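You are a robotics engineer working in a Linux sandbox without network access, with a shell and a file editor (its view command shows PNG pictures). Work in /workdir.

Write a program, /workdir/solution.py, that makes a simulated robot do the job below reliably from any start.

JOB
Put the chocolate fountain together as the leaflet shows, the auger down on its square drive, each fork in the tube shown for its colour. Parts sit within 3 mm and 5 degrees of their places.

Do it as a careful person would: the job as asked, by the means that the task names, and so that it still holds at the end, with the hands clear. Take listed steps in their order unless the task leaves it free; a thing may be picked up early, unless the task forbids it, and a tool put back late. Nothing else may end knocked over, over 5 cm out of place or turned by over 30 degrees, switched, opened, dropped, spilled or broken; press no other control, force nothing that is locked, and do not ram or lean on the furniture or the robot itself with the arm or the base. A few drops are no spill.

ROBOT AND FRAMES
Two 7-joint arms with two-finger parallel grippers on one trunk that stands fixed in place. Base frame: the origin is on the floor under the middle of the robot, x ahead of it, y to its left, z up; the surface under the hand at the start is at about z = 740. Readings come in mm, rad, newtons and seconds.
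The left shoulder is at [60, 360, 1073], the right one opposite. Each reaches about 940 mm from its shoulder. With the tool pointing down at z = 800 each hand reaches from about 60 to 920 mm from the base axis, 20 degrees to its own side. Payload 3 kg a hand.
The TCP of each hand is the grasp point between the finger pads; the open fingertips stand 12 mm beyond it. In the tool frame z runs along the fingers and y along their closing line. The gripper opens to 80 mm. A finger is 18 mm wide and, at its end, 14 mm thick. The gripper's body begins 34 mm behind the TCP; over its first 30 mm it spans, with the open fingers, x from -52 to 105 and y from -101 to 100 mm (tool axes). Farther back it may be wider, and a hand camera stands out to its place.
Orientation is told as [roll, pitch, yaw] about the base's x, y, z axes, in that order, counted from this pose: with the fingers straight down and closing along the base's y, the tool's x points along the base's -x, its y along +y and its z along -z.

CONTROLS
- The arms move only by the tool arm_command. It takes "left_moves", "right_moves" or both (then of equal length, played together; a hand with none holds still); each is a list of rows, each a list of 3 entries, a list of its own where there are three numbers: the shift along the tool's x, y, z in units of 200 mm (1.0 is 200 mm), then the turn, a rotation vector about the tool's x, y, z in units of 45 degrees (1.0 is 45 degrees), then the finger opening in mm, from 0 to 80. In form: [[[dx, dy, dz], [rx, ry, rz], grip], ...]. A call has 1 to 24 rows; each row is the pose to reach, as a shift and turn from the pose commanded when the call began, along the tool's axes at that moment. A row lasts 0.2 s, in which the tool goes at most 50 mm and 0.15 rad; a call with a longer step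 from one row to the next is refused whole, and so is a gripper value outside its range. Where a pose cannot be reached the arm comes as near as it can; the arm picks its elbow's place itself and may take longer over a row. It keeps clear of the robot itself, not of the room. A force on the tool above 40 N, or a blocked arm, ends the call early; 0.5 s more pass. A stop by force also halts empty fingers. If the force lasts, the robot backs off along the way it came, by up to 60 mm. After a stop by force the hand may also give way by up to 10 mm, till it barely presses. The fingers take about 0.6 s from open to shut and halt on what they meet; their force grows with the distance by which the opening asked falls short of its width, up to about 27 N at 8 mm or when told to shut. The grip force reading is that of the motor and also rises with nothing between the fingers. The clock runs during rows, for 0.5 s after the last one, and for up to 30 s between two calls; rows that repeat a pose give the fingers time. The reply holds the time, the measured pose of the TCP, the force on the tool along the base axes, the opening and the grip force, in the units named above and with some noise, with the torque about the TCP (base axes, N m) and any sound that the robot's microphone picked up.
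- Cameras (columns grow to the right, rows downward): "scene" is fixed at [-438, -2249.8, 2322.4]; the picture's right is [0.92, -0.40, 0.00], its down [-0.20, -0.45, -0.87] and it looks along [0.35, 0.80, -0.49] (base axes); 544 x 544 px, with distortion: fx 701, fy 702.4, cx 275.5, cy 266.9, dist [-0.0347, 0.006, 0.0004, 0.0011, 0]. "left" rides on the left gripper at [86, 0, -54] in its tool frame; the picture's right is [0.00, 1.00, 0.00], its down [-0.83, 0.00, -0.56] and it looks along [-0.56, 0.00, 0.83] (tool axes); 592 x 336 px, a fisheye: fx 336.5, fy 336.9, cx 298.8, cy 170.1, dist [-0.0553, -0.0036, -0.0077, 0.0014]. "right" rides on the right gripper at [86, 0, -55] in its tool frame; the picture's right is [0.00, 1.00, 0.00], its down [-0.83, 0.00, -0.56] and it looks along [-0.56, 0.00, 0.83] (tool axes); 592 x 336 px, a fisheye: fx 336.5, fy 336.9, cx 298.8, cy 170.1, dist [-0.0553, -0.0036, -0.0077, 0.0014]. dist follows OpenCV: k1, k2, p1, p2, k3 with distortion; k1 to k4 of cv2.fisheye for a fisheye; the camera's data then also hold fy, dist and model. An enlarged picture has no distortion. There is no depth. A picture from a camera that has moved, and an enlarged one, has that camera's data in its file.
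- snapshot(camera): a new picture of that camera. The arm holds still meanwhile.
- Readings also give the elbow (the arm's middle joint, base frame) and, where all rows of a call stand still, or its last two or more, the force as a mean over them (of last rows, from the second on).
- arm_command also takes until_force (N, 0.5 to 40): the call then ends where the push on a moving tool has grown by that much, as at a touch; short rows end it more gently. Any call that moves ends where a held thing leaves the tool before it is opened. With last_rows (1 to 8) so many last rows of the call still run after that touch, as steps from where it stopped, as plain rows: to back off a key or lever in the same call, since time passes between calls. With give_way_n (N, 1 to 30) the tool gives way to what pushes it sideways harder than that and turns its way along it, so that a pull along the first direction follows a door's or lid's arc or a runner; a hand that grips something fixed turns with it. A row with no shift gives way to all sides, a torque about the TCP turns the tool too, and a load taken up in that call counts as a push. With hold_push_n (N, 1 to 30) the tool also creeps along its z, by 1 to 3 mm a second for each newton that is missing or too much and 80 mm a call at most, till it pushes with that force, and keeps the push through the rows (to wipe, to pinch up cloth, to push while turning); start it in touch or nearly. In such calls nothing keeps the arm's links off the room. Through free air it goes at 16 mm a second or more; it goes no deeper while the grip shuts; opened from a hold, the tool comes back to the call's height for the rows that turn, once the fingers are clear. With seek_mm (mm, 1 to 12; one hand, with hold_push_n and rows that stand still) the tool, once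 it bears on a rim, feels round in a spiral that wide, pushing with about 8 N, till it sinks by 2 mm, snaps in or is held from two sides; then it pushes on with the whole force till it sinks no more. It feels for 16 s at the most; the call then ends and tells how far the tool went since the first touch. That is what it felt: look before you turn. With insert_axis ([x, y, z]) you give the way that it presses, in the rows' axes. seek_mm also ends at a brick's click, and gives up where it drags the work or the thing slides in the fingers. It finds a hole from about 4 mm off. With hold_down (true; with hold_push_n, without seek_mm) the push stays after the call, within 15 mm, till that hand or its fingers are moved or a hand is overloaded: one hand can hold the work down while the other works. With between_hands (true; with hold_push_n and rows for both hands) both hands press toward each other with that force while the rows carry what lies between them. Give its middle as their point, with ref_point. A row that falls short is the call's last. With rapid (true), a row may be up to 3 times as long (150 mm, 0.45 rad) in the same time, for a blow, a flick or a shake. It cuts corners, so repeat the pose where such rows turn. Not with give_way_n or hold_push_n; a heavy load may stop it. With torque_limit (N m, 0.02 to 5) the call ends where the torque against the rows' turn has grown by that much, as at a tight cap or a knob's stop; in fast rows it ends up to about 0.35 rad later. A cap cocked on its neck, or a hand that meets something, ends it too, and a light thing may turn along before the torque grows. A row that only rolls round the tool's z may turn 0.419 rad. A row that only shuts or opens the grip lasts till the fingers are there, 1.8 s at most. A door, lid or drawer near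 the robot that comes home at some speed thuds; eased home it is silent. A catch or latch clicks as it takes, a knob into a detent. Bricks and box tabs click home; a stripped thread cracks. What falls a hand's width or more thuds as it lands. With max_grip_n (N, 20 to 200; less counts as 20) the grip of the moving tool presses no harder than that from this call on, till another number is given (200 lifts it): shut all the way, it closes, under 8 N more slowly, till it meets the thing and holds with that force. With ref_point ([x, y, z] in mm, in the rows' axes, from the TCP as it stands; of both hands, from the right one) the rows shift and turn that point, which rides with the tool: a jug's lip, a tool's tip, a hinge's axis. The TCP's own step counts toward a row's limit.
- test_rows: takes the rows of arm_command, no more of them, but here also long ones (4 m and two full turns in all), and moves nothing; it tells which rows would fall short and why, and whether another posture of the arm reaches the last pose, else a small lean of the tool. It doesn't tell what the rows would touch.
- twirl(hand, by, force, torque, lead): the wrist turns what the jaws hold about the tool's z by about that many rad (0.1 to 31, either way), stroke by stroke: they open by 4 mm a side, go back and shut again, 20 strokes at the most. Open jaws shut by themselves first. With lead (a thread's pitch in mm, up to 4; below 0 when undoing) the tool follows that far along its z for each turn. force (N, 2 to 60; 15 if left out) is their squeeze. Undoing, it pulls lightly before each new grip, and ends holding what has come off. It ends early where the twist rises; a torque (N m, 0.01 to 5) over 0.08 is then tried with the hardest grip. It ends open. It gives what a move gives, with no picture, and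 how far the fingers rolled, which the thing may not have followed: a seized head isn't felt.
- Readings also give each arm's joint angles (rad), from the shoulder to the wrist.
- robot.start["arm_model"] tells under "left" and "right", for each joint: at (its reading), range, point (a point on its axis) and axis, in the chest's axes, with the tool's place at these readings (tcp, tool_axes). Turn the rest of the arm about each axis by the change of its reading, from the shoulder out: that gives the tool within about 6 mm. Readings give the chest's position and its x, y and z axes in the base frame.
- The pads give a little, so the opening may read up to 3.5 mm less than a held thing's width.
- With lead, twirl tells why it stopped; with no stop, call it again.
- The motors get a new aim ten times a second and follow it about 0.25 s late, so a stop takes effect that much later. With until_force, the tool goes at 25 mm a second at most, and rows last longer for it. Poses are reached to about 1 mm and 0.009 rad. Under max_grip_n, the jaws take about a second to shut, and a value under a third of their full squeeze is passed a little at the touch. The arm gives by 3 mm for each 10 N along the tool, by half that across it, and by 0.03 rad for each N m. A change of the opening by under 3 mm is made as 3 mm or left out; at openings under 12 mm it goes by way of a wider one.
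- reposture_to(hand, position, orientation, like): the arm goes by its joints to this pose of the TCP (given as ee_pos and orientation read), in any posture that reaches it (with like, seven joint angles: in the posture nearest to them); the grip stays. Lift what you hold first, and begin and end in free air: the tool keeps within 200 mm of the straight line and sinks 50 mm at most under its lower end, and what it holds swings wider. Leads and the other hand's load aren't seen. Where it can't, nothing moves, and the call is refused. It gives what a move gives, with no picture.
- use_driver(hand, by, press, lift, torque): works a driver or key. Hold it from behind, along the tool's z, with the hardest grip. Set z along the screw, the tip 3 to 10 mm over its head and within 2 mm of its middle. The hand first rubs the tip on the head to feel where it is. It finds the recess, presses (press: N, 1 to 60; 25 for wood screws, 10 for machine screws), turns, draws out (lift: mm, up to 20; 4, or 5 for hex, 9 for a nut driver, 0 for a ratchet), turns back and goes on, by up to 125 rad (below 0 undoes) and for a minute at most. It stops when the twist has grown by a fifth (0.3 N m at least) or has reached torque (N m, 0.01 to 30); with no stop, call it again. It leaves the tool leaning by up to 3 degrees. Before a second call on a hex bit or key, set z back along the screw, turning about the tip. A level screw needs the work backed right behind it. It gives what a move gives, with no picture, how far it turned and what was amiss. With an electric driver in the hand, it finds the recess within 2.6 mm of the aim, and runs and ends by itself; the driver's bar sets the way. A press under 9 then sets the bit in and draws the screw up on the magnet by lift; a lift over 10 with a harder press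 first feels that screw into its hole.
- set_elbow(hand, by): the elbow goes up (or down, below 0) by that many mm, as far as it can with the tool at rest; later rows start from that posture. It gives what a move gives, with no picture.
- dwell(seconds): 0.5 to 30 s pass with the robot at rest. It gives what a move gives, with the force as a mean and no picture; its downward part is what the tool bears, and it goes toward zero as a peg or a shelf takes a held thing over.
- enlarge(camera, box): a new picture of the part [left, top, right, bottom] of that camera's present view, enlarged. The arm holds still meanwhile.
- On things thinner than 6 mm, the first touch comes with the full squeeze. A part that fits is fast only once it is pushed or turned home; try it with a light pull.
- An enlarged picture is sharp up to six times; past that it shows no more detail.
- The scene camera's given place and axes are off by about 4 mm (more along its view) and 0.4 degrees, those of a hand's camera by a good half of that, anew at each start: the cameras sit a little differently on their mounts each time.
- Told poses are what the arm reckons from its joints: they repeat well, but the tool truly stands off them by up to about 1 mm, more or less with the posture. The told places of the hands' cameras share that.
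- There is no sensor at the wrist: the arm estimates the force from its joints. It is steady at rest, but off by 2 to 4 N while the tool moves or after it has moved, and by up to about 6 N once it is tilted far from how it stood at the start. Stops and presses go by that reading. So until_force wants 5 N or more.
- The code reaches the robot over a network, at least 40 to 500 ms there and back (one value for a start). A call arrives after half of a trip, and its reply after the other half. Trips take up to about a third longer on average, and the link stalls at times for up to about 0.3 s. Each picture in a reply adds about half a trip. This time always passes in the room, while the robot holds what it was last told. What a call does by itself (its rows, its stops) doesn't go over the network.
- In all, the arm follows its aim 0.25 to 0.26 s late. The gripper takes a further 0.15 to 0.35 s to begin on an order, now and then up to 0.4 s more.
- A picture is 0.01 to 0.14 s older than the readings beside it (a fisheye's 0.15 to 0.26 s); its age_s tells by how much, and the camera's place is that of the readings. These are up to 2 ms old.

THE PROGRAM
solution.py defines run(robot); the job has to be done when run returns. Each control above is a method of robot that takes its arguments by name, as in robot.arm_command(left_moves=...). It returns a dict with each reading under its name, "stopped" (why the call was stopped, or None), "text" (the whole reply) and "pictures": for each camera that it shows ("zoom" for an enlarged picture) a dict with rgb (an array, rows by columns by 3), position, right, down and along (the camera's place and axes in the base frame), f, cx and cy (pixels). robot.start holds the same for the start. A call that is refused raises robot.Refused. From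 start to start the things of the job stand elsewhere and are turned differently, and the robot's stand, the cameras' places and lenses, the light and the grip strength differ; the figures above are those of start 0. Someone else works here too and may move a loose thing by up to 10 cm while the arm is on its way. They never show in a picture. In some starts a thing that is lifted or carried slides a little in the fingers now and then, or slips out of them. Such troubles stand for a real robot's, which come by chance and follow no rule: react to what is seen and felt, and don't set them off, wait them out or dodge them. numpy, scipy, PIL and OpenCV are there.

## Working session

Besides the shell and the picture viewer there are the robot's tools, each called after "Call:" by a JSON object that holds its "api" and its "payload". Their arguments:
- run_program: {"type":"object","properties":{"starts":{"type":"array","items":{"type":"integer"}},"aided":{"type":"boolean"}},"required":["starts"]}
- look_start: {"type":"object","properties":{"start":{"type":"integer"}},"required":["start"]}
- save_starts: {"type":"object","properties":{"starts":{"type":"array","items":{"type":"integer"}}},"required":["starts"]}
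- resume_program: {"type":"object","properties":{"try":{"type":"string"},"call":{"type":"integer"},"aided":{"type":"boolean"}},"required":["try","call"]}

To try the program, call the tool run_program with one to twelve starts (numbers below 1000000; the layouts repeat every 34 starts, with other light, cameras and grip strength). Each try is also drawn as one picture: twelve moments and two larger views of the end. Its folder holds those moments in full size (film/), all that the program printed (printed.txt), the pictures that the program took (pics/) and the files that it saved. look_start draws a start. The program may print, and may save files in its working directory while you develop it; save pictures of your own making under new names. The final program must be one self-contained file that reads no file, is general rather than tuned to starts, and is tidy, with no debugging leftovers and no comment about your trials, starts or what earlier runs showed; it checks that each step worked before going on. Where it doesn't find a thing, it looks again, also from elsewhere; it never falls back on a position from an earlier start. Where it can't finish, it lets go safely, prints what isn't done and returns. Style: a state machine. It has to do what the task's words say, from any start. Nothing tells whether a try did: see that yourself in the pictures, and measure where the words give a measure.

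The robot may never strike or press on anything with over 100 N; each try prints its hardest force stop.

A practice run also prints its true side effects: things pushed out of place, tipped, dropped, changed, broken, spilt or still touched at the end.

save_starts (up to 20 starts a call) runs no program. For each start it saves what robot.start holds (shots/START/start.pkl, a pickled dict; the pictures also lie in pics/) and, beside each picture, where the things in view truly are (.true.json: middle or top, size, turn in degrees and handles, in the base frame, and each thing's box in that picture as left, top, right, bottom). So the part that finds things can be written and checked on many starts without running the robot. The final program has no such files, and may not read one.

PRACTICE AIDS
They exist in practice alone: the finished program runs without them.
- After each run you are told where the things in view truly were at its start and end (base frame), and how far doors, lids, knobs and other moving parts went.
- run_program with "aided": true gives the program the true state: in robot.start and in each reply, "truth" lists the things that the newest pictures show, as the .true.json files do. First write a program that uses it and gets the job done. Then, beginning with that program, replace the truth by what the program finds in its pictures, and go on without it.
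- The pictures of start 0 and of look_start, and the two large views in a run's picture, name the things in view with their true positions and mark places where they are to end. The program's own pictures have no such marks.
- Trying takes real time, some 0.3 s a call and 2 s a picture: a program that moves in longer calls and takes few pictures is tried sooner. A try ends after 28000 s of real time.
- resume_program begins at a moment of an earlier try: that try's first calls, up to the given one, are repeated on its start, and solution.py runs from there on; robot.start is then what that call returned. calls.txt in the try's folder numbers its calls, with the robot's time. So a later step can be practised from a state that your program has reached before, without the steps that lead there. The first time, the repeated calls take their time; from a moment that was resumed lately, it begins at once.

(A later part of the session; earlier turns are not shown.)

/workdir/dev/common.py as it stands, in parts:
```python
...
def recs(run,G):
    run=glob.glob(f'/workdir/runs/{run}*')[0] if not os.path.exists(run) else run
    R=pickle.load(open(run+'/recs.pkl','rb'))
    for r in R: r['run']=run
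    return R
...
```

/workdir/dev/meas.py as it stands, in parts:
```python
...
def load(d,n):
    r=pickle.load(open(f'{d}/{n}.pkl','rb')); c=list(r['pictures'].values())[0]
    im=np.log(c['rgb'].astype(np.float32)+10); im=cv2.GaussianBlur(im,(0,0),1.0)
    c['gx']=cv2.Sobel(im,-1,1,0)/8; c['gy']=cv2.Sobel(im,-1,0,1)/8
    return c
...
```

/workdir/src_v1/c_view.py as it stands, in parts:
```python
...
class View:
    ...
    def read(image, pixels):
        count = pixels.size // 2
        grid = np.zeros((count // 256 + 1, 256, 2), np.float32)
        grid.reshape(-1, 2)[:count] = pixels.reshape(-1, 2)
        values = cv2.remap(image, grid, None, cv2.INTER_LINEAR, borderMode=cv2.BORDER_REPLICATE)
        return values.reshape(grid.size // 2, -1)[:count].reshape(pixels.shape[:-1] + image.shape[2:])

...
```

Call:
{"api": "run_program", "payload": {"starts": [51,55,56,67,48,63,68,103,138,178,220,261]}}

```text
start 51: the program ran to its end; ended at 1144 s after 766 calls; force stops 0; side effects: none; picture: runs/029_start51/film.png
truly, at the start (base frame, mm): fountain base middle [579.0, -17.0, 797.0], turned -21.0 degrees; fountain basin middle [558.0, 244.0, 760.0], turned -74.0 degrees; riser tube middle [822.0, -85.0, 774.0], turned 121.0 degrees; large tier middle [641.0, 468.0, 758.0], turned 24.0 degrees; riser tube middle [586.0, -179.0, 774.0], turned 90.0 degrees; medium tier middle [858.0, 410.0, 757.0], turned 87.0 degrees; riser tube middle [740.0, -357.0, 774.0], turned 33.0 degrees; small tier middle [794.0, 122.0, 756.0], turned 78.0 degrees; fountain crown middle [799.0, 16.0, 756.0], turned -100.0 degrees; auger middle [728.0, 302.0, 850.0], turned -78.0 degrees; dipping fork middle [707.0, -243.0, 760.0], turned -87.0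 degrees; dipping fork middle [703.0, -171.0, 760.0], turned -87.0 degrees; dipping fork middle [709.0, -279.0, 760.0], turned -87.0 degrees; dipping fork middle [705.0, -207.0, 760.0], turned -87.0 degrees; fork rest middle [694.0, -226.0, 749.0], turned -87.0 degrees; narrow pot middle [728.0, 302.0, 777.0], turned -78.0 degrees
truly, at the end (base frame, mm): fountain base middle [579.0, -17.0, 797.0], turned -21.0 degrees; fountain basin middle [548.0, -4.0, 845.0], turned -97.0 degrees; riser tube middle [549.0, -4.0, 931.0], turned 137.0 degrees; large tier middle [549.0, -4.0, 879.0], turned -52.0 degrees; riser tube middle [548.0, -4.0, 876.0], turned 60.0 degrees; medium tier middle [549.0, -4.0, 936.0], turned -62.0 degrees; riser tube middle [549.0, -5.0, 987.0], turned 32.0 degrees; small tier middle [549.0, -4.0, 993.0], turned 56.0 degrees; fountain crown middle [549.0, -5.0, 1025.0], turned 96.0 degrees; auger middle [548.0, -3.0, 941.0], turned -109.0 degrees; dipping fork middle [647.0, -102.0, 832.0], turned 99.0 degrees; dipping fork middle [661.0, -68.0, 832.0], turned 69.0 degrees; dipping fork middle [674.0, -31.0, 832.0], turned 69.0 degrees; dipping fork middle [688.0, 3.0, 832.0], turned 69.0 degrees; door slab middle [581.0, -495.0, 774.0], turned -90.0 degrees; side wall middle [623.0, -495.0, 776.0], turned -90.0 degrees
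forks, from the base's +y to its -y: blue, green, yellow, red
the fountain is assembled

start 55: the program ran to its end; ended at 1148 s after 730 calls; force stops 0; side effects: none; picture: runs/029_start55/film.png
truly, at the start (base frame, mm): fountain base middle [489.0, 32.0, 797.0], turned -162.0 degrees; fountain basin middle [588.0, 282.0, 760.0], turned -97.0 degrees; riser tube middle [883.0, -180.0, 774.0], turned 87.0 degrees; large tier middle [487.0, 513.0, 758.0], turned -159.0 degrees; riser tube middle [733.0, -209.0, 774.0], turned 155.0 degrees; medium tier middle [707.0, 466.0, 757.0], turned 78.0 degrees; riser tube middle [759.0, -44.0, 774.0], turned 93.0 degrees; small tier middle [761.0, 261.0, 756.0], turned -91.0 degrees; fountain crown middle [711.0, 76.0, 756.0], turned 30.0 degrees; auger middle [807.0, 348.0, 850.0], turned -85.0 degrees; dipping fork middle [607.0, -241.0, 760.0], turned -77.0 degrees; dipping fork middle [591.0, -171.0, 760.0], turned -77.0 degrees; dipping fork middle [615.0, -276.0, 760.0], turned -77.0 degrees; dipping fork middle [599.0, -206.0, 760.0], turned -77.0 degrees; fork rest middle [591.0, -226.0, 749.0], turned -77.0 degrees; leaflet middle [928.0, 82.0, 873.0], turned -90.0 degrees
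truly, at the end (base frame, mm): fountain base middle [489.0, 32.0, 797.0], turned -162.0 degrees; fountain basin middle [521.0, 41.0, 845.0], turned -127.0 degrees; riser tube middle [522.0, 41.0, 987.0], turned -10.0 degrees; large tier middle [521.0, 41.0, 879.0], turned 126.0 degrees; riser tube middle [521.0, 41.0, 931.0], turned 178.0 degrees; medium tier middle [522.0, 42.0, 936.0], turned 34.0 degrees; riser tube middle [521.0, 41.0, 876.0], turned 108.0 degrees; small tier middle [522.0, 42.0, 993.0], turned -159.0 degrees; fountain crown middle [522.0, 41.0, 1025.0], turned -52.0 degrees; auger middle [521.0, 41.0, 941.0], turned -157.0 degrees; dipping fork middle [383.0, 57.0, 832.0], turned -72.0 degrees; dipping fork middle [394.0, 19.0, 832.0], turned -72.0 degrees; dipping fork middle [407.0, -15.0, 832.0], turned -72.0 degrees; dipping fork middle [418.0, -52.0, 832.0], turned -72.0 degrees; door slab middle [531.0, -445.0, 774.0], turned -90.0 degrees; side wall middle [573.0, -445.0, 776.0], turned -90.0 degrees
forks, from the base's +y to its -y: blue, green, yellow, red
the fountain is assembled

start 56: the program ran to its end; ended at 1151 s after 729 calls; force stops 0; side effects: none; picture: runs/029_start56/film.png
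truly, at the start (base frame, mm): fountain base middle [502.0, 44.0, 797.0], turned -169.0 degrees; fountain basin middle [529.0, 324.0, 760.0], turned -106.0 degrees; riser tube middle [864.0, -177.0, 774.0], turned -96.0 degrees; large tier middle [609.0, 544.0, 758.0], turned -114.0 degrees; riser tube middle [724.0, 121.0, 774.0], turned 133.0 degrees; medium tier middle [880.0, 473.0, 757.0], turned 81.0 degrees; riser tube middle [459.0, -189.0, 774.0], turned -6.0 degrees; small tier middle [718.0, 221.0, 756.0], turned -110.0 degrees; fountain crown middle [737.0, -12.0, 756.0], turned -74.0 degrees; auger middle [720.0, 331.0, 850.0], turned -71.0 degrees; dipping fork middle [656.0, -223.0, 760.0], turned -57.0 degrees; dipping fork middle [617.0, -163.0, 760.0], turned -57.0 degrees; dipping fork middle [676.0, -253.0, 760.0], turned -57.0 degrees; dipping fork middle [636.0, -193.0, 760.0], turned -57.0 degrees; narrow pot middle [720.0, 331.0, 777.0], turned -71.0 degrees; fork rest middle [636.0, -214.0, 749.0], turned -57.0 degrees
truly, at the end (base frame, mm): fountain base middle [502.0, 44.0, 797.0], turned -169.0 degrees; fountain basin middle [535.0, 49.0, 845.0], turned -129.0 degrees; riser tube middle [534.0, 49.0, 987.0], turned 107.0 degrees; large tier middle [535.0, 49.0, 879.0], turned 146.0 degrees; medium tier middle [535.0, 49.0, 936.0], turned 88.0 degrees; riser tube middle [535.0, 49.0, 931.0], turned 16.0 degrees; small tier middle [535.0, 50.0, 993.0], turned -95.0 degrees; fountain crown middle [535.0, 49.0, 1025.0], turned 0.0 degrees; auger middle [534.0, 49.0, 941.0], turned 14.0 degrees; dipping fork middle [399.0, 81.0, 832.0], turned -64.0 degrees; dipping fork middle [407.0, 44.0, 832.0], turned -79.0 degrees; dipping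 fork middle [414.0, 6.0, 832.0], turned -79.0 degrees; dipping fork middle [423.0, -31.0, 832.0], turned -79.0 degrees; door slab middle [531.0, -445.0, 774.0], turned -90.0 degrees; side wall middle [573.0, -445.0, 776.0], turned -90.0 degrees; side wall middle [615.0, -445.0, 776.0], turned -90.0 degrees
forks, from the base's +y to its -y: blue, green, yellow, red
take: the auger has slipped out of the fingers
the fountain is assembled

start 67: the program ran to its end; ended at 1132 s after 725 calls; force stops 0; side effects: none; picture: runs/029_start67/film.png
truly, at the start (base frame, mm): fountain base middle [510.0, 52.0, 797.0], turned 46.0 degrees; fountain basin middle [589.0, 314.0, 760.0], turned -96.0 degrees; riser tube middle [754.0, -73.0, 774.0], turned 170.0 degrees; large tier middle [536.0, 520.0, 758.0], turned -113.0 degrees; riser tube middle [879.0, -175.0, 774.0], turned 146.0 degrees; medium tier middle [854.0, 522.0, 757.0], turned -34.0 degrees; riser tube middle [777.0, -227.0, 774.0], turned -67.0 degrees; small tier middle [723.0, 143.0, 756.0], turned -89.0 degrees; fountain crown middle [726.0, 29.0, 756.0], turned -111.0 degrees; auger middle [753.0, 338.0, 850.0], turned -123.0 degrees; dipping fork middle [588.0, -229.0, 760.0], turned -108.0 degrees; dipping fork middle [611.0, -160.0, 760.0], turned -108.0 degrees; dipping fork middle [577.0, -263.0, 760.0], turned -108.0 degrees; dipping fork middle [600.0, -195.0, 760.0], turned -108.0 degrees; fork rest middle [583.0, -208.0, 749.0], turned -108.0 degrees; narrow pot middle [753.0, 338.0, 777.0], turned -123.0 degrees
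truly, at the end (base frame, mm): fountain base middle [510.0, 52.0, 797.0], turned 46.0 degrees; fountain basin middle [487.0, 30.0, 845.0], turned -125.0 degrees; riser tube middle [487.0, 30.0, 876.0], turned -168.0 degrees; large tier middle [488.0, 29.0, 879.0], turned 165.0 degrees; riser tube middle [488.0, 29.0, 987.0], turned -3.0 degrees; medium tier middle [487.0, 29.0, 936.0], turned 79.0 degrees; riser tube middle [487.0, 29.0, 931.0], turned -30.0 degrees; small tier middle [488.0, 29.0, 993.0], turned -112.0 degrees; fountain crown middle [488.0, 29.0, 1025.0], turned -171.0 degrees; auger middle [486.0, 29.0, 941.0], turned -137.0 degrees; dipping fork middle [615.0, 80.0, 832.0], turned 136.0 degrees; dipping fork middle [588.0, 106.0, 832.0], turned 135.0 degrees; dipping fork middle [561.0, 133.0, 832.0], turned 136.0 degrees; dipping fork middle [534.0, 159.0, 832.0], turned 136.0 degrees; door slab middle [531.0, -445.0, 774.0], turned -90.0 degrees; side wall middle [573.0, -445.0, 776.0], turned -90.0 degrees
forks, from the base's +y to its -y: blue, green, yellow, red
the fountain is assembled

start 48: the program ran to its end; ended at 1192 s after 744 calls; force stops 0; side effects: none; picture: runs/029_start48/film.png
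truly, at the start (base frame, mm): fountain base middle [543.0, 89.0, 797.0], turned -174.0 degrees; fountain basin middle [664.0, 325.0, 760.0], turned 89.0 degrees; riser tube middle [946.0, -218.0, 774.0], turned -178.0 degrees; large tier middle [457.0, 447.0, 758.0], turned 137.0 degrees; riser tube middle [797.0, -316.0, 774.0], turned 30.0 degrees; medium tier middle [802.0, 526.0, 757.0], turned 97.0 degrees; riser tube middle [730.0, -17.0, 774.0], turned 115.0 degrees; small tier middle [822.0, 219.0, 756.0], turned -90.0 degrees; fountain crown middle [774.0, 78.0, 756.0], turned -111.0 degrees; auger middle [804.0, 313.0, 850.0], turned -88.0 degrees; dipping fork middle [672.0, -202.0, 760.0], turned -71.0 degrees; dipping fork middle [648.0, -134.0, 760.0], turned -71.0 degrees; dipping fork middle [683.0, -236.0, 760.0], turned -71.0 degrees; dipping fork middle [660.0, -168.0, 760.0], turned -71.0 degrees; fork rest middle [654.0, -189.0, 749.0], turned -71.0 degrees; side wall middle [623.0, -445.0, 776.0], turned -90.0 degrees
truly, at the end (base frame, mm): fountain base middle [543.0, 89.0, 797.0], turned -174.0 degrees; fountain basin middle [576.0, 92.0, 845.0], turned 58.0 degrees; riser tube middle [576.0, 92.0, 987.0], turned -81.0 degrees; large tier middle [577.0, 92.0, 879.0], turned 92.0 degrees; riser tube middle [576.0, 92.0, 931.0], turned 52.0 degrees; medium tier middle [576.0, 92.0, 936.0], turned 14.0 degrees; riser tube middle [576.0, 92.0, 876.0], turned 48.0 degrees; small tier middle [576.0, 93.0, 993.0], turned 164.0 degrees; fountain crown middle [576.0, 92.0, 1025.0], turned 151.0 degrees; auger middle [576.0, 92.0, 941.0], turned -81.0 degrees; dipping fork middle [445.0, 136.0, 832.0], turned -69.0 degrees; dipping fork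 middle [448.0, 98.0, 832.0], turned -85.0 degrees; dipping fork middle [453.0, 60.0, 832.0], turned -84.0 degrees; dipping fork middle [455.0, 23.0, 832.0], turned -84.0 degrees; door slab middle [581.0, -445.0, 774.0], turned -90.0 degrees; side wall middle [623.0, -445.0, 776.0], turned -90.0 degrees
forks, from the base's +y to its -y: blue, green, yellow, red
take: the fingers have not caught the small tier
the fountain is assembled

start 63: the program ran to its end; ended at 1586 s after 966 calls; force stops 0; side effects: none; picture: runs/029_start63/film.png
truly, at the start (base frame, mm): fountain base middle [525.0, 25.0, 797.0], turned 5.0 degrees; fountain basin middle [558.0, 270.0, 760.0], turned 9.0 degrees; riser tube middle [874.0, -229.0, 774.0], turned -159.0 degrees; large tier middle [507.0, 480.0, 758.0], turned 84.0 degrees; riser tube middle [727.0, -355.0, 774.0], turned 158.0 degrees; medium tier middle [800.0, 428.0, 757.0], turned 176.0 degrees; riser tube middle [383.0, -141.0, 774.0], turned 135.0 degrees; small tier middle [746.0, 169.0, 756.0], turned -23.0 degrees; fountain crown middle [749.0, -5.0, 756.0], turned 39.0 degrees; auger middle [727.0, 293.0, 850.0], turned -125.0 degrees; dipping fork middle [642.0, -232.0, 760.0], turned -85.0 degrees; dipping fork middle [636.0, -160.0, 760.0], turned -85.0 degrees; dipping fork middle [645.0, -268.0, 760.0], turned -85.0 degrees; dipping fork middle [639.0, -196.0, 760.0], turned -85.0 degrees; fork rest middle [629.0, -215.0, 749.0], turned -85.0 degrees; side wall middle [573.0, -495.0, 776.0], turned -90.0 degrees
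truly, at the end (base frame, mm): fountain base middle [525.0, 25.0, 797.0], turned 5.0 degrees; fountain basin middle [493.0, 24.0, 845.0], turned -22.0 degrees; riser tube middle [494.0, 24.0, 987.0], turned 51.0 degrees; large tier middle [493.0, 23.0, 879.0], turned -6.0 degrees; riser tube middle [493.0, 23.0, 931.0], turned 180.0 degrees; medium tier middle [494.0, 23.0, 936.0], turned 80.0 degrees; riser tube middle [493.0, 23.0, 876.0], turned 167.0 degrees; small tier middle [494.0, 24.0, 993.0], turned -31.0 degrees; fountain crown middle [493.0, 24.0, 1025.0], turned 136.0 degrees; auger middle [492.0, 24.0, 941.0], turned 3.0 degrees; dipping fork middle [625.0, -23.0, 832.0], turned 94.0 degrees; dipping fork middle [620.0, 15.0, 832.0], turned 94.0 degrees; dipping fork middle [616.0, 52.0, 832.0], turned 94.0 degrees; dipping fork middle [614.0, 89.0, 832.0], turned 94.0 degrees; door slab middle [531.0, -495.0, 774.0], turned -90.0 degrees; side wall middle [573.0, -495.0, 776.0], turned -90.0 degrees
forks, from the base's +y to its -y: blue, green, yellow, red
take: the riser is not where it was
seat: the riser has slipped out of the fingers
seat: the medium tier has slipped out of the fingers
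the fountain is assembled

start 68: the program ran to its end; ended at 1123 s after 744 calls; force stops 0; side effects: none; picture: runs/029_start68/film.png
truly, at the start (base frame, mm): fountain base middle [632.0, -37.0, 797.0], turned 172.0 degrees; fountain basin middle [543.0, 193.0, 760.0], turned -7.0 degrees; riser tube middle [874.0, -337.0, 774.0], turned 44.0 degrees; large tier middle [424.0, 450.0, 758.0], turned -69.0 degrees; riser tube middle [807.0, -140.0, 774.0], turned 0.0 degrees; medium tier middle [860.0, 437.0, 757.0], turned 52.0 degrees; riser tube middle [510.0, -300.0, 774.0], turned -83.0 degrees; small tier middle [793.0, 207.0, 756.0], turned -91.0 degrees; fountain crown middle [723.0, 114.0, 756.0], turned 174.0 degrees; auger middle [718.0, 301.0, 850.0], turned -118.0 degrees; dipping fork middle [667.0, -263.0, 760.0], turned -79.0 degrees; dipping fork middle [652.0, -192.0, 760.0], turned -79.0 degrees; dipping fork middle [674.0, -298.0, 760.0], turned -79.0 degrees; dipping fork middle [660.0, -227.0, 760.0], turned -79.0 degrees; fork rest middle [651.0, -247.0, 749.0], turned -79.0 degrees; narrow pot middle [718.0, 301.0, 777.0], turned -118.0 degrees
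truly, at the end (base frame, mm): fountain base middle [632.0, -37.0, 797.0], turned 172.0 degrees; fountain basin middle [665.0, -42.0, 845.0], turned -15.0 degrees; riser tube middle [666.0, -45.0, 987.0], turned -90.0 degrees; large tier middle [666.0, -43.0, 879.0], turned -113.0 degrees; medium tier middle [665.0, -43.0, 936.0], turned -98.0 degrees; riser tube middle [666.0, -44.0, 931.0], turned -60.0 degrees; small tier middle [666.0, -45.0, 993.0], turned -46.0 degrees; fountain crown middle [666.0, -45.0, 1025.0], turned -140.0 degrees; auger middle [665.0, -43.0, 942.0], turned -98.0 degrees; dipping fork middle [548.0, 32.0, 832.0], turned -99.0 degrees; dipping fork middle [542.0, -6.0, 832.0], turned -99.0 degrees; dipping fork middle [538.0, -43.0, 832.0], turned -99.0 degrees; dipping fork middle [531.0, -80.0, 832.0], turned -98.0 degrees; door slab middle [581.0, -495.0, 774.0], turned -90.0 degrees; side wall middle [623.0, -495.0, 776.0], turned -90.0 degrees
forks, from the base's +y to its -y: blue, green, yellow, red
the fountain is assembled

start 103: the program ran to its end; ended at 1410 s after 804 calls; force stops 0; side effects: none; picture: runs/029_start103/film.png
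truly, at the start (base frame, mm): fountain base middle [607.0, 2.0, 797.0], turned 90.0 degrees; fountain basin middle [636.0, 238.0, 760.0], turned -90.0 degrees; riser tube middle [543.0, -381.0, 774.0], turned 33.0 degrees; large tier middle [563.0, 469.0, 758.0], turned 170.0 degrees; riser tube middle [918.0, -289.0, 774.0], turned 9.0 degrees; medium tier middle [807.0, 506.0, 757.0], turned 56.0 degrees; riser tube middle [406.0, -112.0, 774.0], turned -132.0 degrees; small tier middle [815.0, 351.0, 756.0], turned -179.0 degrees; fountain crown middle [781.0, -56.0, 756.0], turned 34.0 degrees; auger middle [817.0, 204.0, 850.0], turned -77.0 degrees; dipping fork middle [683.0, -244.0, 760.0], turned -119.0 degrees; dipping fork middle [719.0, -181.0, 760.0], turned -119.0 degrees; dipping fork middle [666.0, -275.0, 760.0], turned -119.0 degrees; dipping fork middle [701.0, -212.0, 760.0], turned -119.0 degrees; fork rest middle [682.0, -222.0, 749.0], turned -119.0 degrees; narrow pot middle [817.0, 204.0, 777.0], turned -77.0 degrees
truly, at the end (base frame, mm): fountain base middle [607.0, 2.0, 797.0], turned 90.0 degrees; fountain basin middle [607.0, -31.0, 845.0], turned -113.0 degrees; large tier middle [607.0, -32.0, 879.0], turned 88.0 degrees; riser tube middle [608.0, -31.0, 987.0], turned -119.0 degrees; medium tier middle [608.0, -32.0, 936.0], turned -56.0 degrees; small tier middle [608.0, -32.0, 993.0], turned 177.0 degrees; fountain crown middle [608.0, -31.0, 1025.0], turned -72.0 degrees; auger middle [606.0, -31.0, 941.0], turned -95.0 degrees; dipping fork middle [663.0, 96.0, 832.0], turned -180.0 degrees; dipping fork middle [625.0, 94.0, 832.0], turned -180.0 degrees; dipping fork middle [586.0, 95.0, 832.0], turned 180.0 degrees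; dipping fork middle [549.0, 95.0, 832.0], turned -179.0 degrees; door slab middle [581.0, -495.0, 774.0], turned -90.0 degrees; side wall middle [623.0, -495.0, 776.0], turned -90.0 degrees
forks, from the base's +y to its -y: blue, green, yellow, red
take: the small tier is not where it was
the fountain is assembled

start 138: the program ran to its end; ended at 1338 s after 797 calls; force stops 0; side effects: none; picture: runs/029_start138/film.png
truly, at the start (base frame, mm): fountain base middle [583.0, 9.0, 797.0], turned -100.0 degrees; fountain basin middle [664.0, 275.0, 760.0], turned -104.0 degrees; riser tube middle [791.0, -152.0, 774.0], turned 4.0 degrees; large tier middle [567.0, 496.0, 758.0], turned 146.0 degrees; riser tube middle [530.0, -353.0, 774.0], turned -86.0 degrees; medium tier middle [799.0, 480.0, 757.0], turned 70.0 degrees; riser tube middle [496.0, -195.0, 774.0], turned 69.0 degrees; small tier middle [769.0, 87.0, 756.0], turned -31.0 degrees; fountain crown middle [804.0, -36.0, 756.0], turned -113.0 degrees; auger middle [896.0, 292.0, 850.0], turned -92.0 degrees; dipping fork middle [676.0, -229.0, 760.0], turned -80.0 degrees; dipping fork middle [664.0, -158.0, 760.0], turned -80.0 degrees; dipping fork middle [682.0, -264.0, 760.0], turned -80.0 degrees; dipping fork middle [670.0, -194.0, 760.0], turned -80.0 degrees; fork rest middle [661.0, -213.0, 749.0], turned -80.0 degrees; side wall middle [623.0, -495.0, 776.0], turned -90.0 degrees
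truly, at the end (base frame, mm): fountain base middle [583.0, 9.0, 797.0], turned -100.0 degrees; fountain basin middle [590.0, 41.0, 845.0], turned -127.0 degrees; large tier middle [589.0, 41.0, 879.0], turned 47.0 degrees; riser tube middle [590.0, 40.0, 987.0], turned -49.0 degrees; medium tier middle [590.0, 40.0, 936.0], turned -13.0 degrees; small tier middle [590.0, 40.0, 993.0], turned -121.0 degrees; fountain crown middle [590.0, 40.0, 1025.0], turned 112.0 degrees; auger middle [590.0, 41.0, 941.0], turned 167.0 degrees; dipping fork middle [512.0, -74.0, 832.0], turned -41.0 degrees; dipping fork middle [548.0, -81.0, 832.0], turned -10.0 degrees; dipping fork middle [586.0, -87.0, 832.0], turned -40.0 degrees; dipping fork middle [624.0, -93.0, 832.0], turned -30.0 degrees; door slab middle [581.0, -495.0, 774.0], turned -90.0 degrees; side wall middle [623.0, -495.0, 776.0], turned -90.0 degrees
forks, from the base's +y to its -y: blue, green, yellow, red
check_seated: the auger is not seen in its place
the fountain is assembled

start 178: the program ran to its end; ended at 1309 s after 772 calls; force stops 0; side effects: none; picture: runs/029_start178/film.png
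truly, at the start (base frame, mm): fountain base middle [643.0, 21.0, 797.0], turned -97.0 degrees; fountain basin middle [618.0, 255.0, 760.0], turned -90.0 degrees; riser tube middle [689.0, -373.0, 774.0], turned -95.0 degrees; large tier middle [651.0, 469.0, 758.0], turned 2.0 degrees; riser tube middle [802.0, 53.0, 774.0], turned -4.0 degrees; medium tier middle [823.0, 396.0, 757.0], turned -118.0 degrees; riser tube middle [786.0, -335.0, 774.0], turned 15.0 degrees; small tier middle [798.0, 170.0, 756.0], turned -94.0 degrees; fountain crown middle [938.0, -240.0, 756.0], turned -76.0 degrees; auger middle [775.0, 269.0, 850.0], turned -121.0 degrees; dipping fork middle [567.0, -224.0, 760.0], turned -57.0 degrees; dipping fork middle [528.0, -164.0, 760.0], turned -57.0 degrees; dipping fork middle [586.0, -254.0, 760.0], turned -57.0 degrees; dipping fork middle [547.0, -194.0, 760.0], turned -57.0 degrees; fork rest middle [547.0, -215.0, 749.0], turned -57.0 degrees; narrow pot middle [775.0, 269.0, 777.0], turned -121.0 degrees
truly, at the end (base frame, mm): fountain base middle [643.0, 21.0, 797.0], turned -97.0 degrees; fountain basin middle [649.0, 54.0, 845.0], turned -112.0 degrees; riser tube middle [650.0, 54.0, 987.0], turned 10.0 degrees; large tier middle [649.0, 53.0, 879.0], turned -74.0 degrees; riser tube middle [649.0, 54.0, 876.0], turned 109.0 degrees; medium tier middle [649.0, 54.0, 936.0], turned 10.0 degrees; riser tube middle [649.0, 54.0, 931.0], turned 45.0 degrees; small tier middle [650.0, 55.0, 993.0], turned 160.0 degrees; fountain crown middle [650.0, 54.0, 1025.0], turned -160.0 degrees; auger middle [648.0, 53.0, 941.0], turned -95.0 degrees; dipping fork middle [577.0, -64.0, 832.0], turned -7.0 degrees; dipping fork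 middle [614.0, -69.0, 832.0], turned -14.0 degrees; dipping fork middle [653.0, -73.0, 832.0], turned -7.0 degrees; dipping fork middle [691.0, -79.0, 832.0], turned -6.0 degrees; door slab middle [581.0, -495.0, 774.0], turned -90.0 degrees; side wall middle [623.0, -495.0, 776.0], turned -90.0 degrees
forks, from the base's +y to its -y: blue, green, yellow, red
the fountain is assembled

start 220: the program ran to its end; ended at 1124 s after 762 calls; force stops 0; side effects: none; picture: runs/029_start220/film.png
truly, at the start (base frame, mm): fountain base middle [641.0, -3.0, 797.0], turned -88.0 degrees; fountain basin middle [564.0, 244.0, 760.0], turned 169.0 degrees; riser tube middle [810.0, -71.0, 774.0], turned 119.0 degrees; large tier middle [533.0, 455.0, 758.0], turned -10.0 degrees; riser tube middle [812.0, -346.0, 774.0], turned 92.0 degrees; medium tier middle [915.0, 472.0, 757.0], turned -103.0 degrees; riser tube middle [629.0, -359.0, 774.0], turned 64.0 degrees; small tier middle [789.0, 208.0, 756.0], turned 0.0 degrees; fountain crown middle [847.0, -244.0, 756.0], turned 67.0 degrees; auger middle [775.0, 349.0, 850.0], turned -68.0 degrees; dipping fork middle [699.0, -249.0, 760.0], turned -97.0 degrees; dipping fork middle [708.0, -177.0, 760.0], turned -97.0 degrees; dipping fork middle [695.0, -284.0, 760.0], turned -97.0 degrees; dipping fork middle [704.0, -213.0, 760.0], turned -97.0 degrees; narrow pot middle [775.0, 349.0, 777.0], turned -68.0 degrees; fork rest middle [690.0, -229.0, 749.0], turned -97.0 degrees
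truly, at the end (base frame, mm): fountain base middle [692.0, 33.0, 797.0], turned -88.0 degrees; fountain basin middle [693.0, 65.0, 845.0], turned 163.0 degrees; large tier middle [694.0, 65.0, 879.0], turned -55.0 degrees; riser tube middle [693.0, 65.0, 931.0], turned 129.0 degrees; medium tier middle [693.0, 65.0, 936.0], turned -35.0 degrees; riser tube middle [693.0, 65.0, 987.0], turned 131.0 degrees; small tier middle [694.0, 65.0, 993.0], turned 98.0 degrees; fountain crown middle [693.0, 65.0, 1025.0], turned 97.0 degrees; auger middle [692.0, 66.0, 941.0], turned -90.0 degrees; dipping fork middle [639.0, -62.0, 832.0], turned -39.0 degrees; dipping fork middle [677.0, -60.0, 832.0], turned -39.0 degrees; dipping fork middle [715.0, -60.0, 832.0], turned -29.0 degrees; dipping fork middle [754.0, -58.0, 832.0], turned -28.0 degrees; door slab middle [581.0, -495.0, 774.0], turned -90.0 degrees; side wall middle [623.0, -495.0, 776.0], turned -90.0 degrees
forks, from the base's +y to its -y: blue, green, yellow, red
sight_tower: the base is not where it was
the fountain is assembled

start 261: the program ran to its end; ended at 1420 s after 756 calls; force stops 1, the hardest at 40 N; side effects: none; picture: runs/029_start261/film.png
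truly, at the start (base frame, mm): fountain base middle [602.0, 32.0, 797.0], turned -179.0 degrees; fountain basin middle [591.0, 281.0, 760.0], turned -93.0 degrees; riser tube middle [803.0, -104.0, 774.0], turned 86.0 degrees; large tier middle [583.0, 490.0, 758.0], turned -159.0 degrees; riser tube middle [870.0, -268.0, 774.0], turned 51.0 degrees; medium tier middle [797.0, 414.0, 757.0], turned 30.0 degrees; riser tube middle [692.0, -318.0, 774.0], turned 13.0 degrees; small tier middle [795.0, 173.0, 756.0], turned 169.0 degrees; fountain crown middle [806.0, 19.0, 756.0], turned -59.0 degrees; auger middle [896.0, 280.0, 850.0], turned -99.0 degrees; dipping fork middle [689.0, -177.0, 760.0], turned -61.0 degrees; dipping fork middle [653.0, -115.0, 760.0], turned -61.0 degrees; dipping fork middle [706.0, -209.0, 760.0], turned -61.0 degrees; dipping fork middle [671.0, -146.0, 760.0], turned -61.0 degrees; fork rest middle [669.0, -168.0, 749.0], turned -61.0 degrees
truly, at the end (base frame, mm): fountain base middle [602.0, 32.0, 797.0], turned -179.0 degrees; fountain basin middle [635.0, 31.0, 845.0], turned -116.0 degrees; riser tube middle [635.0, 31.0, 876.0], turned 101.0 degrees; large tier middle [635.0, 30.0, 879.0], turned 104.0 degrees; riser tube middle [635.0, 31.0, 987.0], turned -91.0 degrees; medium tier middle [635.0, 31.0, 936.0], turned -8.0 degrees; riser tube middle [635.0, 31.0, 931.0], turned 6.0 degrees; small tier middle [636.0, 31.0, 993.0], turned 154.0 degrees; fountain crown middle [635.0, 31.0, 1025.0], turned 83.0 degrees; auger middle [635.0, 31.0, 941.0], turned -93.0 degrees; dipping fork middle [507.0, 85.0, 832.0], turned -89.0 degrees; dipping fork middle [508.0, 47.0, 832.0], turned -88.0 degrees; dipping fork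 middle [509.0, 10.0, 832.0], turned -88.0 degrees; dipping fork middle [511.0, -28.0, 832.0], turned -89.0 degrees; door slab middle [581.0, -495.0, 774.0], turned -90.0 degrees; side wall middle [623.0, -495.0, 776.0], turned -90.0 degrees
forks, from the base's +y to its -y: blue, green, yellow, red
the fountain is assembled
```

```bash
cd /workdir/; cat > dev/off2.py <<'EOF'
import pickle,glob,sys,numpy as np
np.set_printoptions(suppress=True,precision=1,linewidth=200)
E=[];W=[]
for d in sorted(sum((glob.glob(f'runs/{r}_start*') for r in sys.argv[1:]),[])):
    try:
        if 'progress 13' not in open(d+'/printed.txt').read(): continue
        R=pickle.load(open(d+'/recs.pkl','rb'))
    except Exception: continue
    T=[t for r in R[-25:] for t in r['pic'].get('truth',[])]
    b=[t for t in T if t['name']=='fountain base'][-1]; a=np.radians(b['yaw']); M=np.array([[np.cos(a),np.sin(a)],[-np.sin(a),np.cos(a)]])
    F={}
    for t in R[-1]['pic']['truth']:
        if t['name']=='dipping fork' and abs(t['centre'][2]-832)<4:
            o=M@(np.array(t['centre'][:2])-b['centre'][:2])-[-33.05,1.05]; k=int(np.argmin(abs(o[1]-np.array([57,19,-19,-57])))); F[k]=(o-[126,[57,19,-19,-57][k]],t['tilt'],(t['yaw']-b['yaw'])%180)
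    for k,(o,tl,y) in F.items():
        E.append(np.r_[o,k,tl,y])
        if np.hypot(*o)>2.4: print(d,k,o,tl,y)
E=np.array(E); r=np.hypot(E[:,0],E[:,1]); print(len(E),'mean',E[:,:2].mean(0),'sd',E[:,:2].std(0),'rms',np.sqrt((r**2).mean()),'max',r.max(),'tilt',E[:,3].max())
for k in range(4): print(k,E[E[:,2]==k,:2].mean(0),E[E[:,2]==k,:2].std(0))
EOF
python dev/off2.py 024 025 026 027 028; grep -A8 "\] plant" runs/028_start28/log.txt | cut -c1-150 | head -40
```

```text
runs/024_start7 3 [ 2.2 -1.5] 0 90.0
runs/027_start15 2 [ 2.4 -0.5] 1 90.0
runs/028_start6 2 [ 2.8 -0.4] 0 90.0
128 mean [ 0.3 -0.1] sd [0.8 0.8] rms 1.2071679435548577 max 2.8314441472729364 tilt 1.0
0 [ 0.1 -0.1] [0.7 0.9]
1 [ 0.1 -0.1] [0.8 0.9]
2 [0.7 0. ] [0.7 0.6]
3 [ 0.3 -0.2] [1.  0.8]
[491 t858] plant
   fit#505 red fork 0.80 d[-0.7 -0.8 -0.8] up[ 0.1 -1. ] 2nd 0.80 ERR[-0.1 -0.7  0.5] tilt0
   fit#508 tube 0.84 d[-1.   0.3 -0. ] up[0. 0.] ERR[ 0.8  1.2 -0. ] tilt0
   down#510 high -0.2 foot-off [-0.   0.3] yaw 97 F[0.8, 0.3, -0.2]
[510 t892] check_seated
   fit#514 red fork 0.88 d[-0.5  0.3  1.3] up[0. 0.] ERR[ 0.2 -0.7  1.2] tilt0
[514 t897] take plant green fork left 15 pick[ 589.4 -280.8  768.4 -205.9   17. ] drop[688.1 -91.9 899.   97.1   0. ]
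   fit#528 green fork 0.76 d[-0.7  0.7 -0.1] up176.3 ERR[-0.4  0.2 -0.4] tilt90
[535 t935] hand_over
--
[561 t980] plant
   fit#574 green fork 0.82 d[-1.   0.8 -3. ] up[-0.2 -0.1] 2nd 0.81 ERR[-0.3 -0.7  0.6] tilt1
   fit#577 tube 0.86 d[-0.9  0.8 -0. ] up[0. 0.] ERR[ 0.9  1.9 -0. ] tilt0
   down#582 high 1.0 foot-off [0.5 0.6] yaw 97 F[1.7, 0.2, -1.2]
[582 t1016] check_seated
   fit#586 green fork 0.85 d[ 0.1 -0.1  0.8] up[0. 0.] ERR[-0.7 -1.2  0.8] tilt0
[586 t1021] take aside yellow fork left 18 pick[ 554.6 -170.3  767.8 -183.4   10. ] drop[463.  -70.  754.4   0.   10. ]
   fit#599 yellow fork 0.76 d[-0.5 -0.6  0. ] up176.7 ERR[-0.  -0.6 -0.1] tilt90
[606 t1058] put_aside
--
[653 t1139] plant
   fit#666 yellow fork 0.90 d[-1.4  0.7  0.8] up[-0.4  0.9] 2nd 0.82 ERR[-0.4  0.7 -1.4] tilt0
   fit#669 tube 0.87 d[-0.9  0.6 -0. ] up[0. 0.] ERR[ 0.9  1.6 -0. ] tilt0
   down#674 high -1.3 foot-off [-0.2 -0.3] yaw 97 F[0.9, -0.1, -0.6]
[674 t1176] check_seated
   fit#678 yellow fork 0.89 d[-0.5 -0.8  0.3] up[0. 0.] ERR[-1.   0.2  0.2] tilt0
[678 t1181] take plant blue fork left 18 pick[ 593.4 -208.9  767.8 -160.8   10. ] drop[725.8 -87.2 899.   97.1   0. ]
   fit#690 blue fork 0.81 d[-1.2 -1.5 -0.2] up177.0 ERR[-0.8 -1.3 -0.3] tilt90
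[694 t1212] hand_over
--
[719 t1254] plant
   fit#736 blue fork 0.83 d[-0.7 -0.4 -0.3] up[-0.4 -0.3] 2nd 0.83 ERR[-0.8 -0.9  0.3] tilt1
   fit#739 tube 0.86 d[-1.1  0.8 -0. ] up[0. 0.] ERR[ 0.7  1.9 -0. ] tilt0
   down#744 high 0.6 foot-off [-0.7 -0.3] yaw 97 F[2.2, 0.5, -1.8]
[744 t1298] check_seated
   fit#748 blue fork 0.86 d[-1.1 -1.2  1.6] up[0. 0.] ERR[-0.4 -1.7  1.6] tilt0
[748 t1303] finish
the fountain is assembled
```

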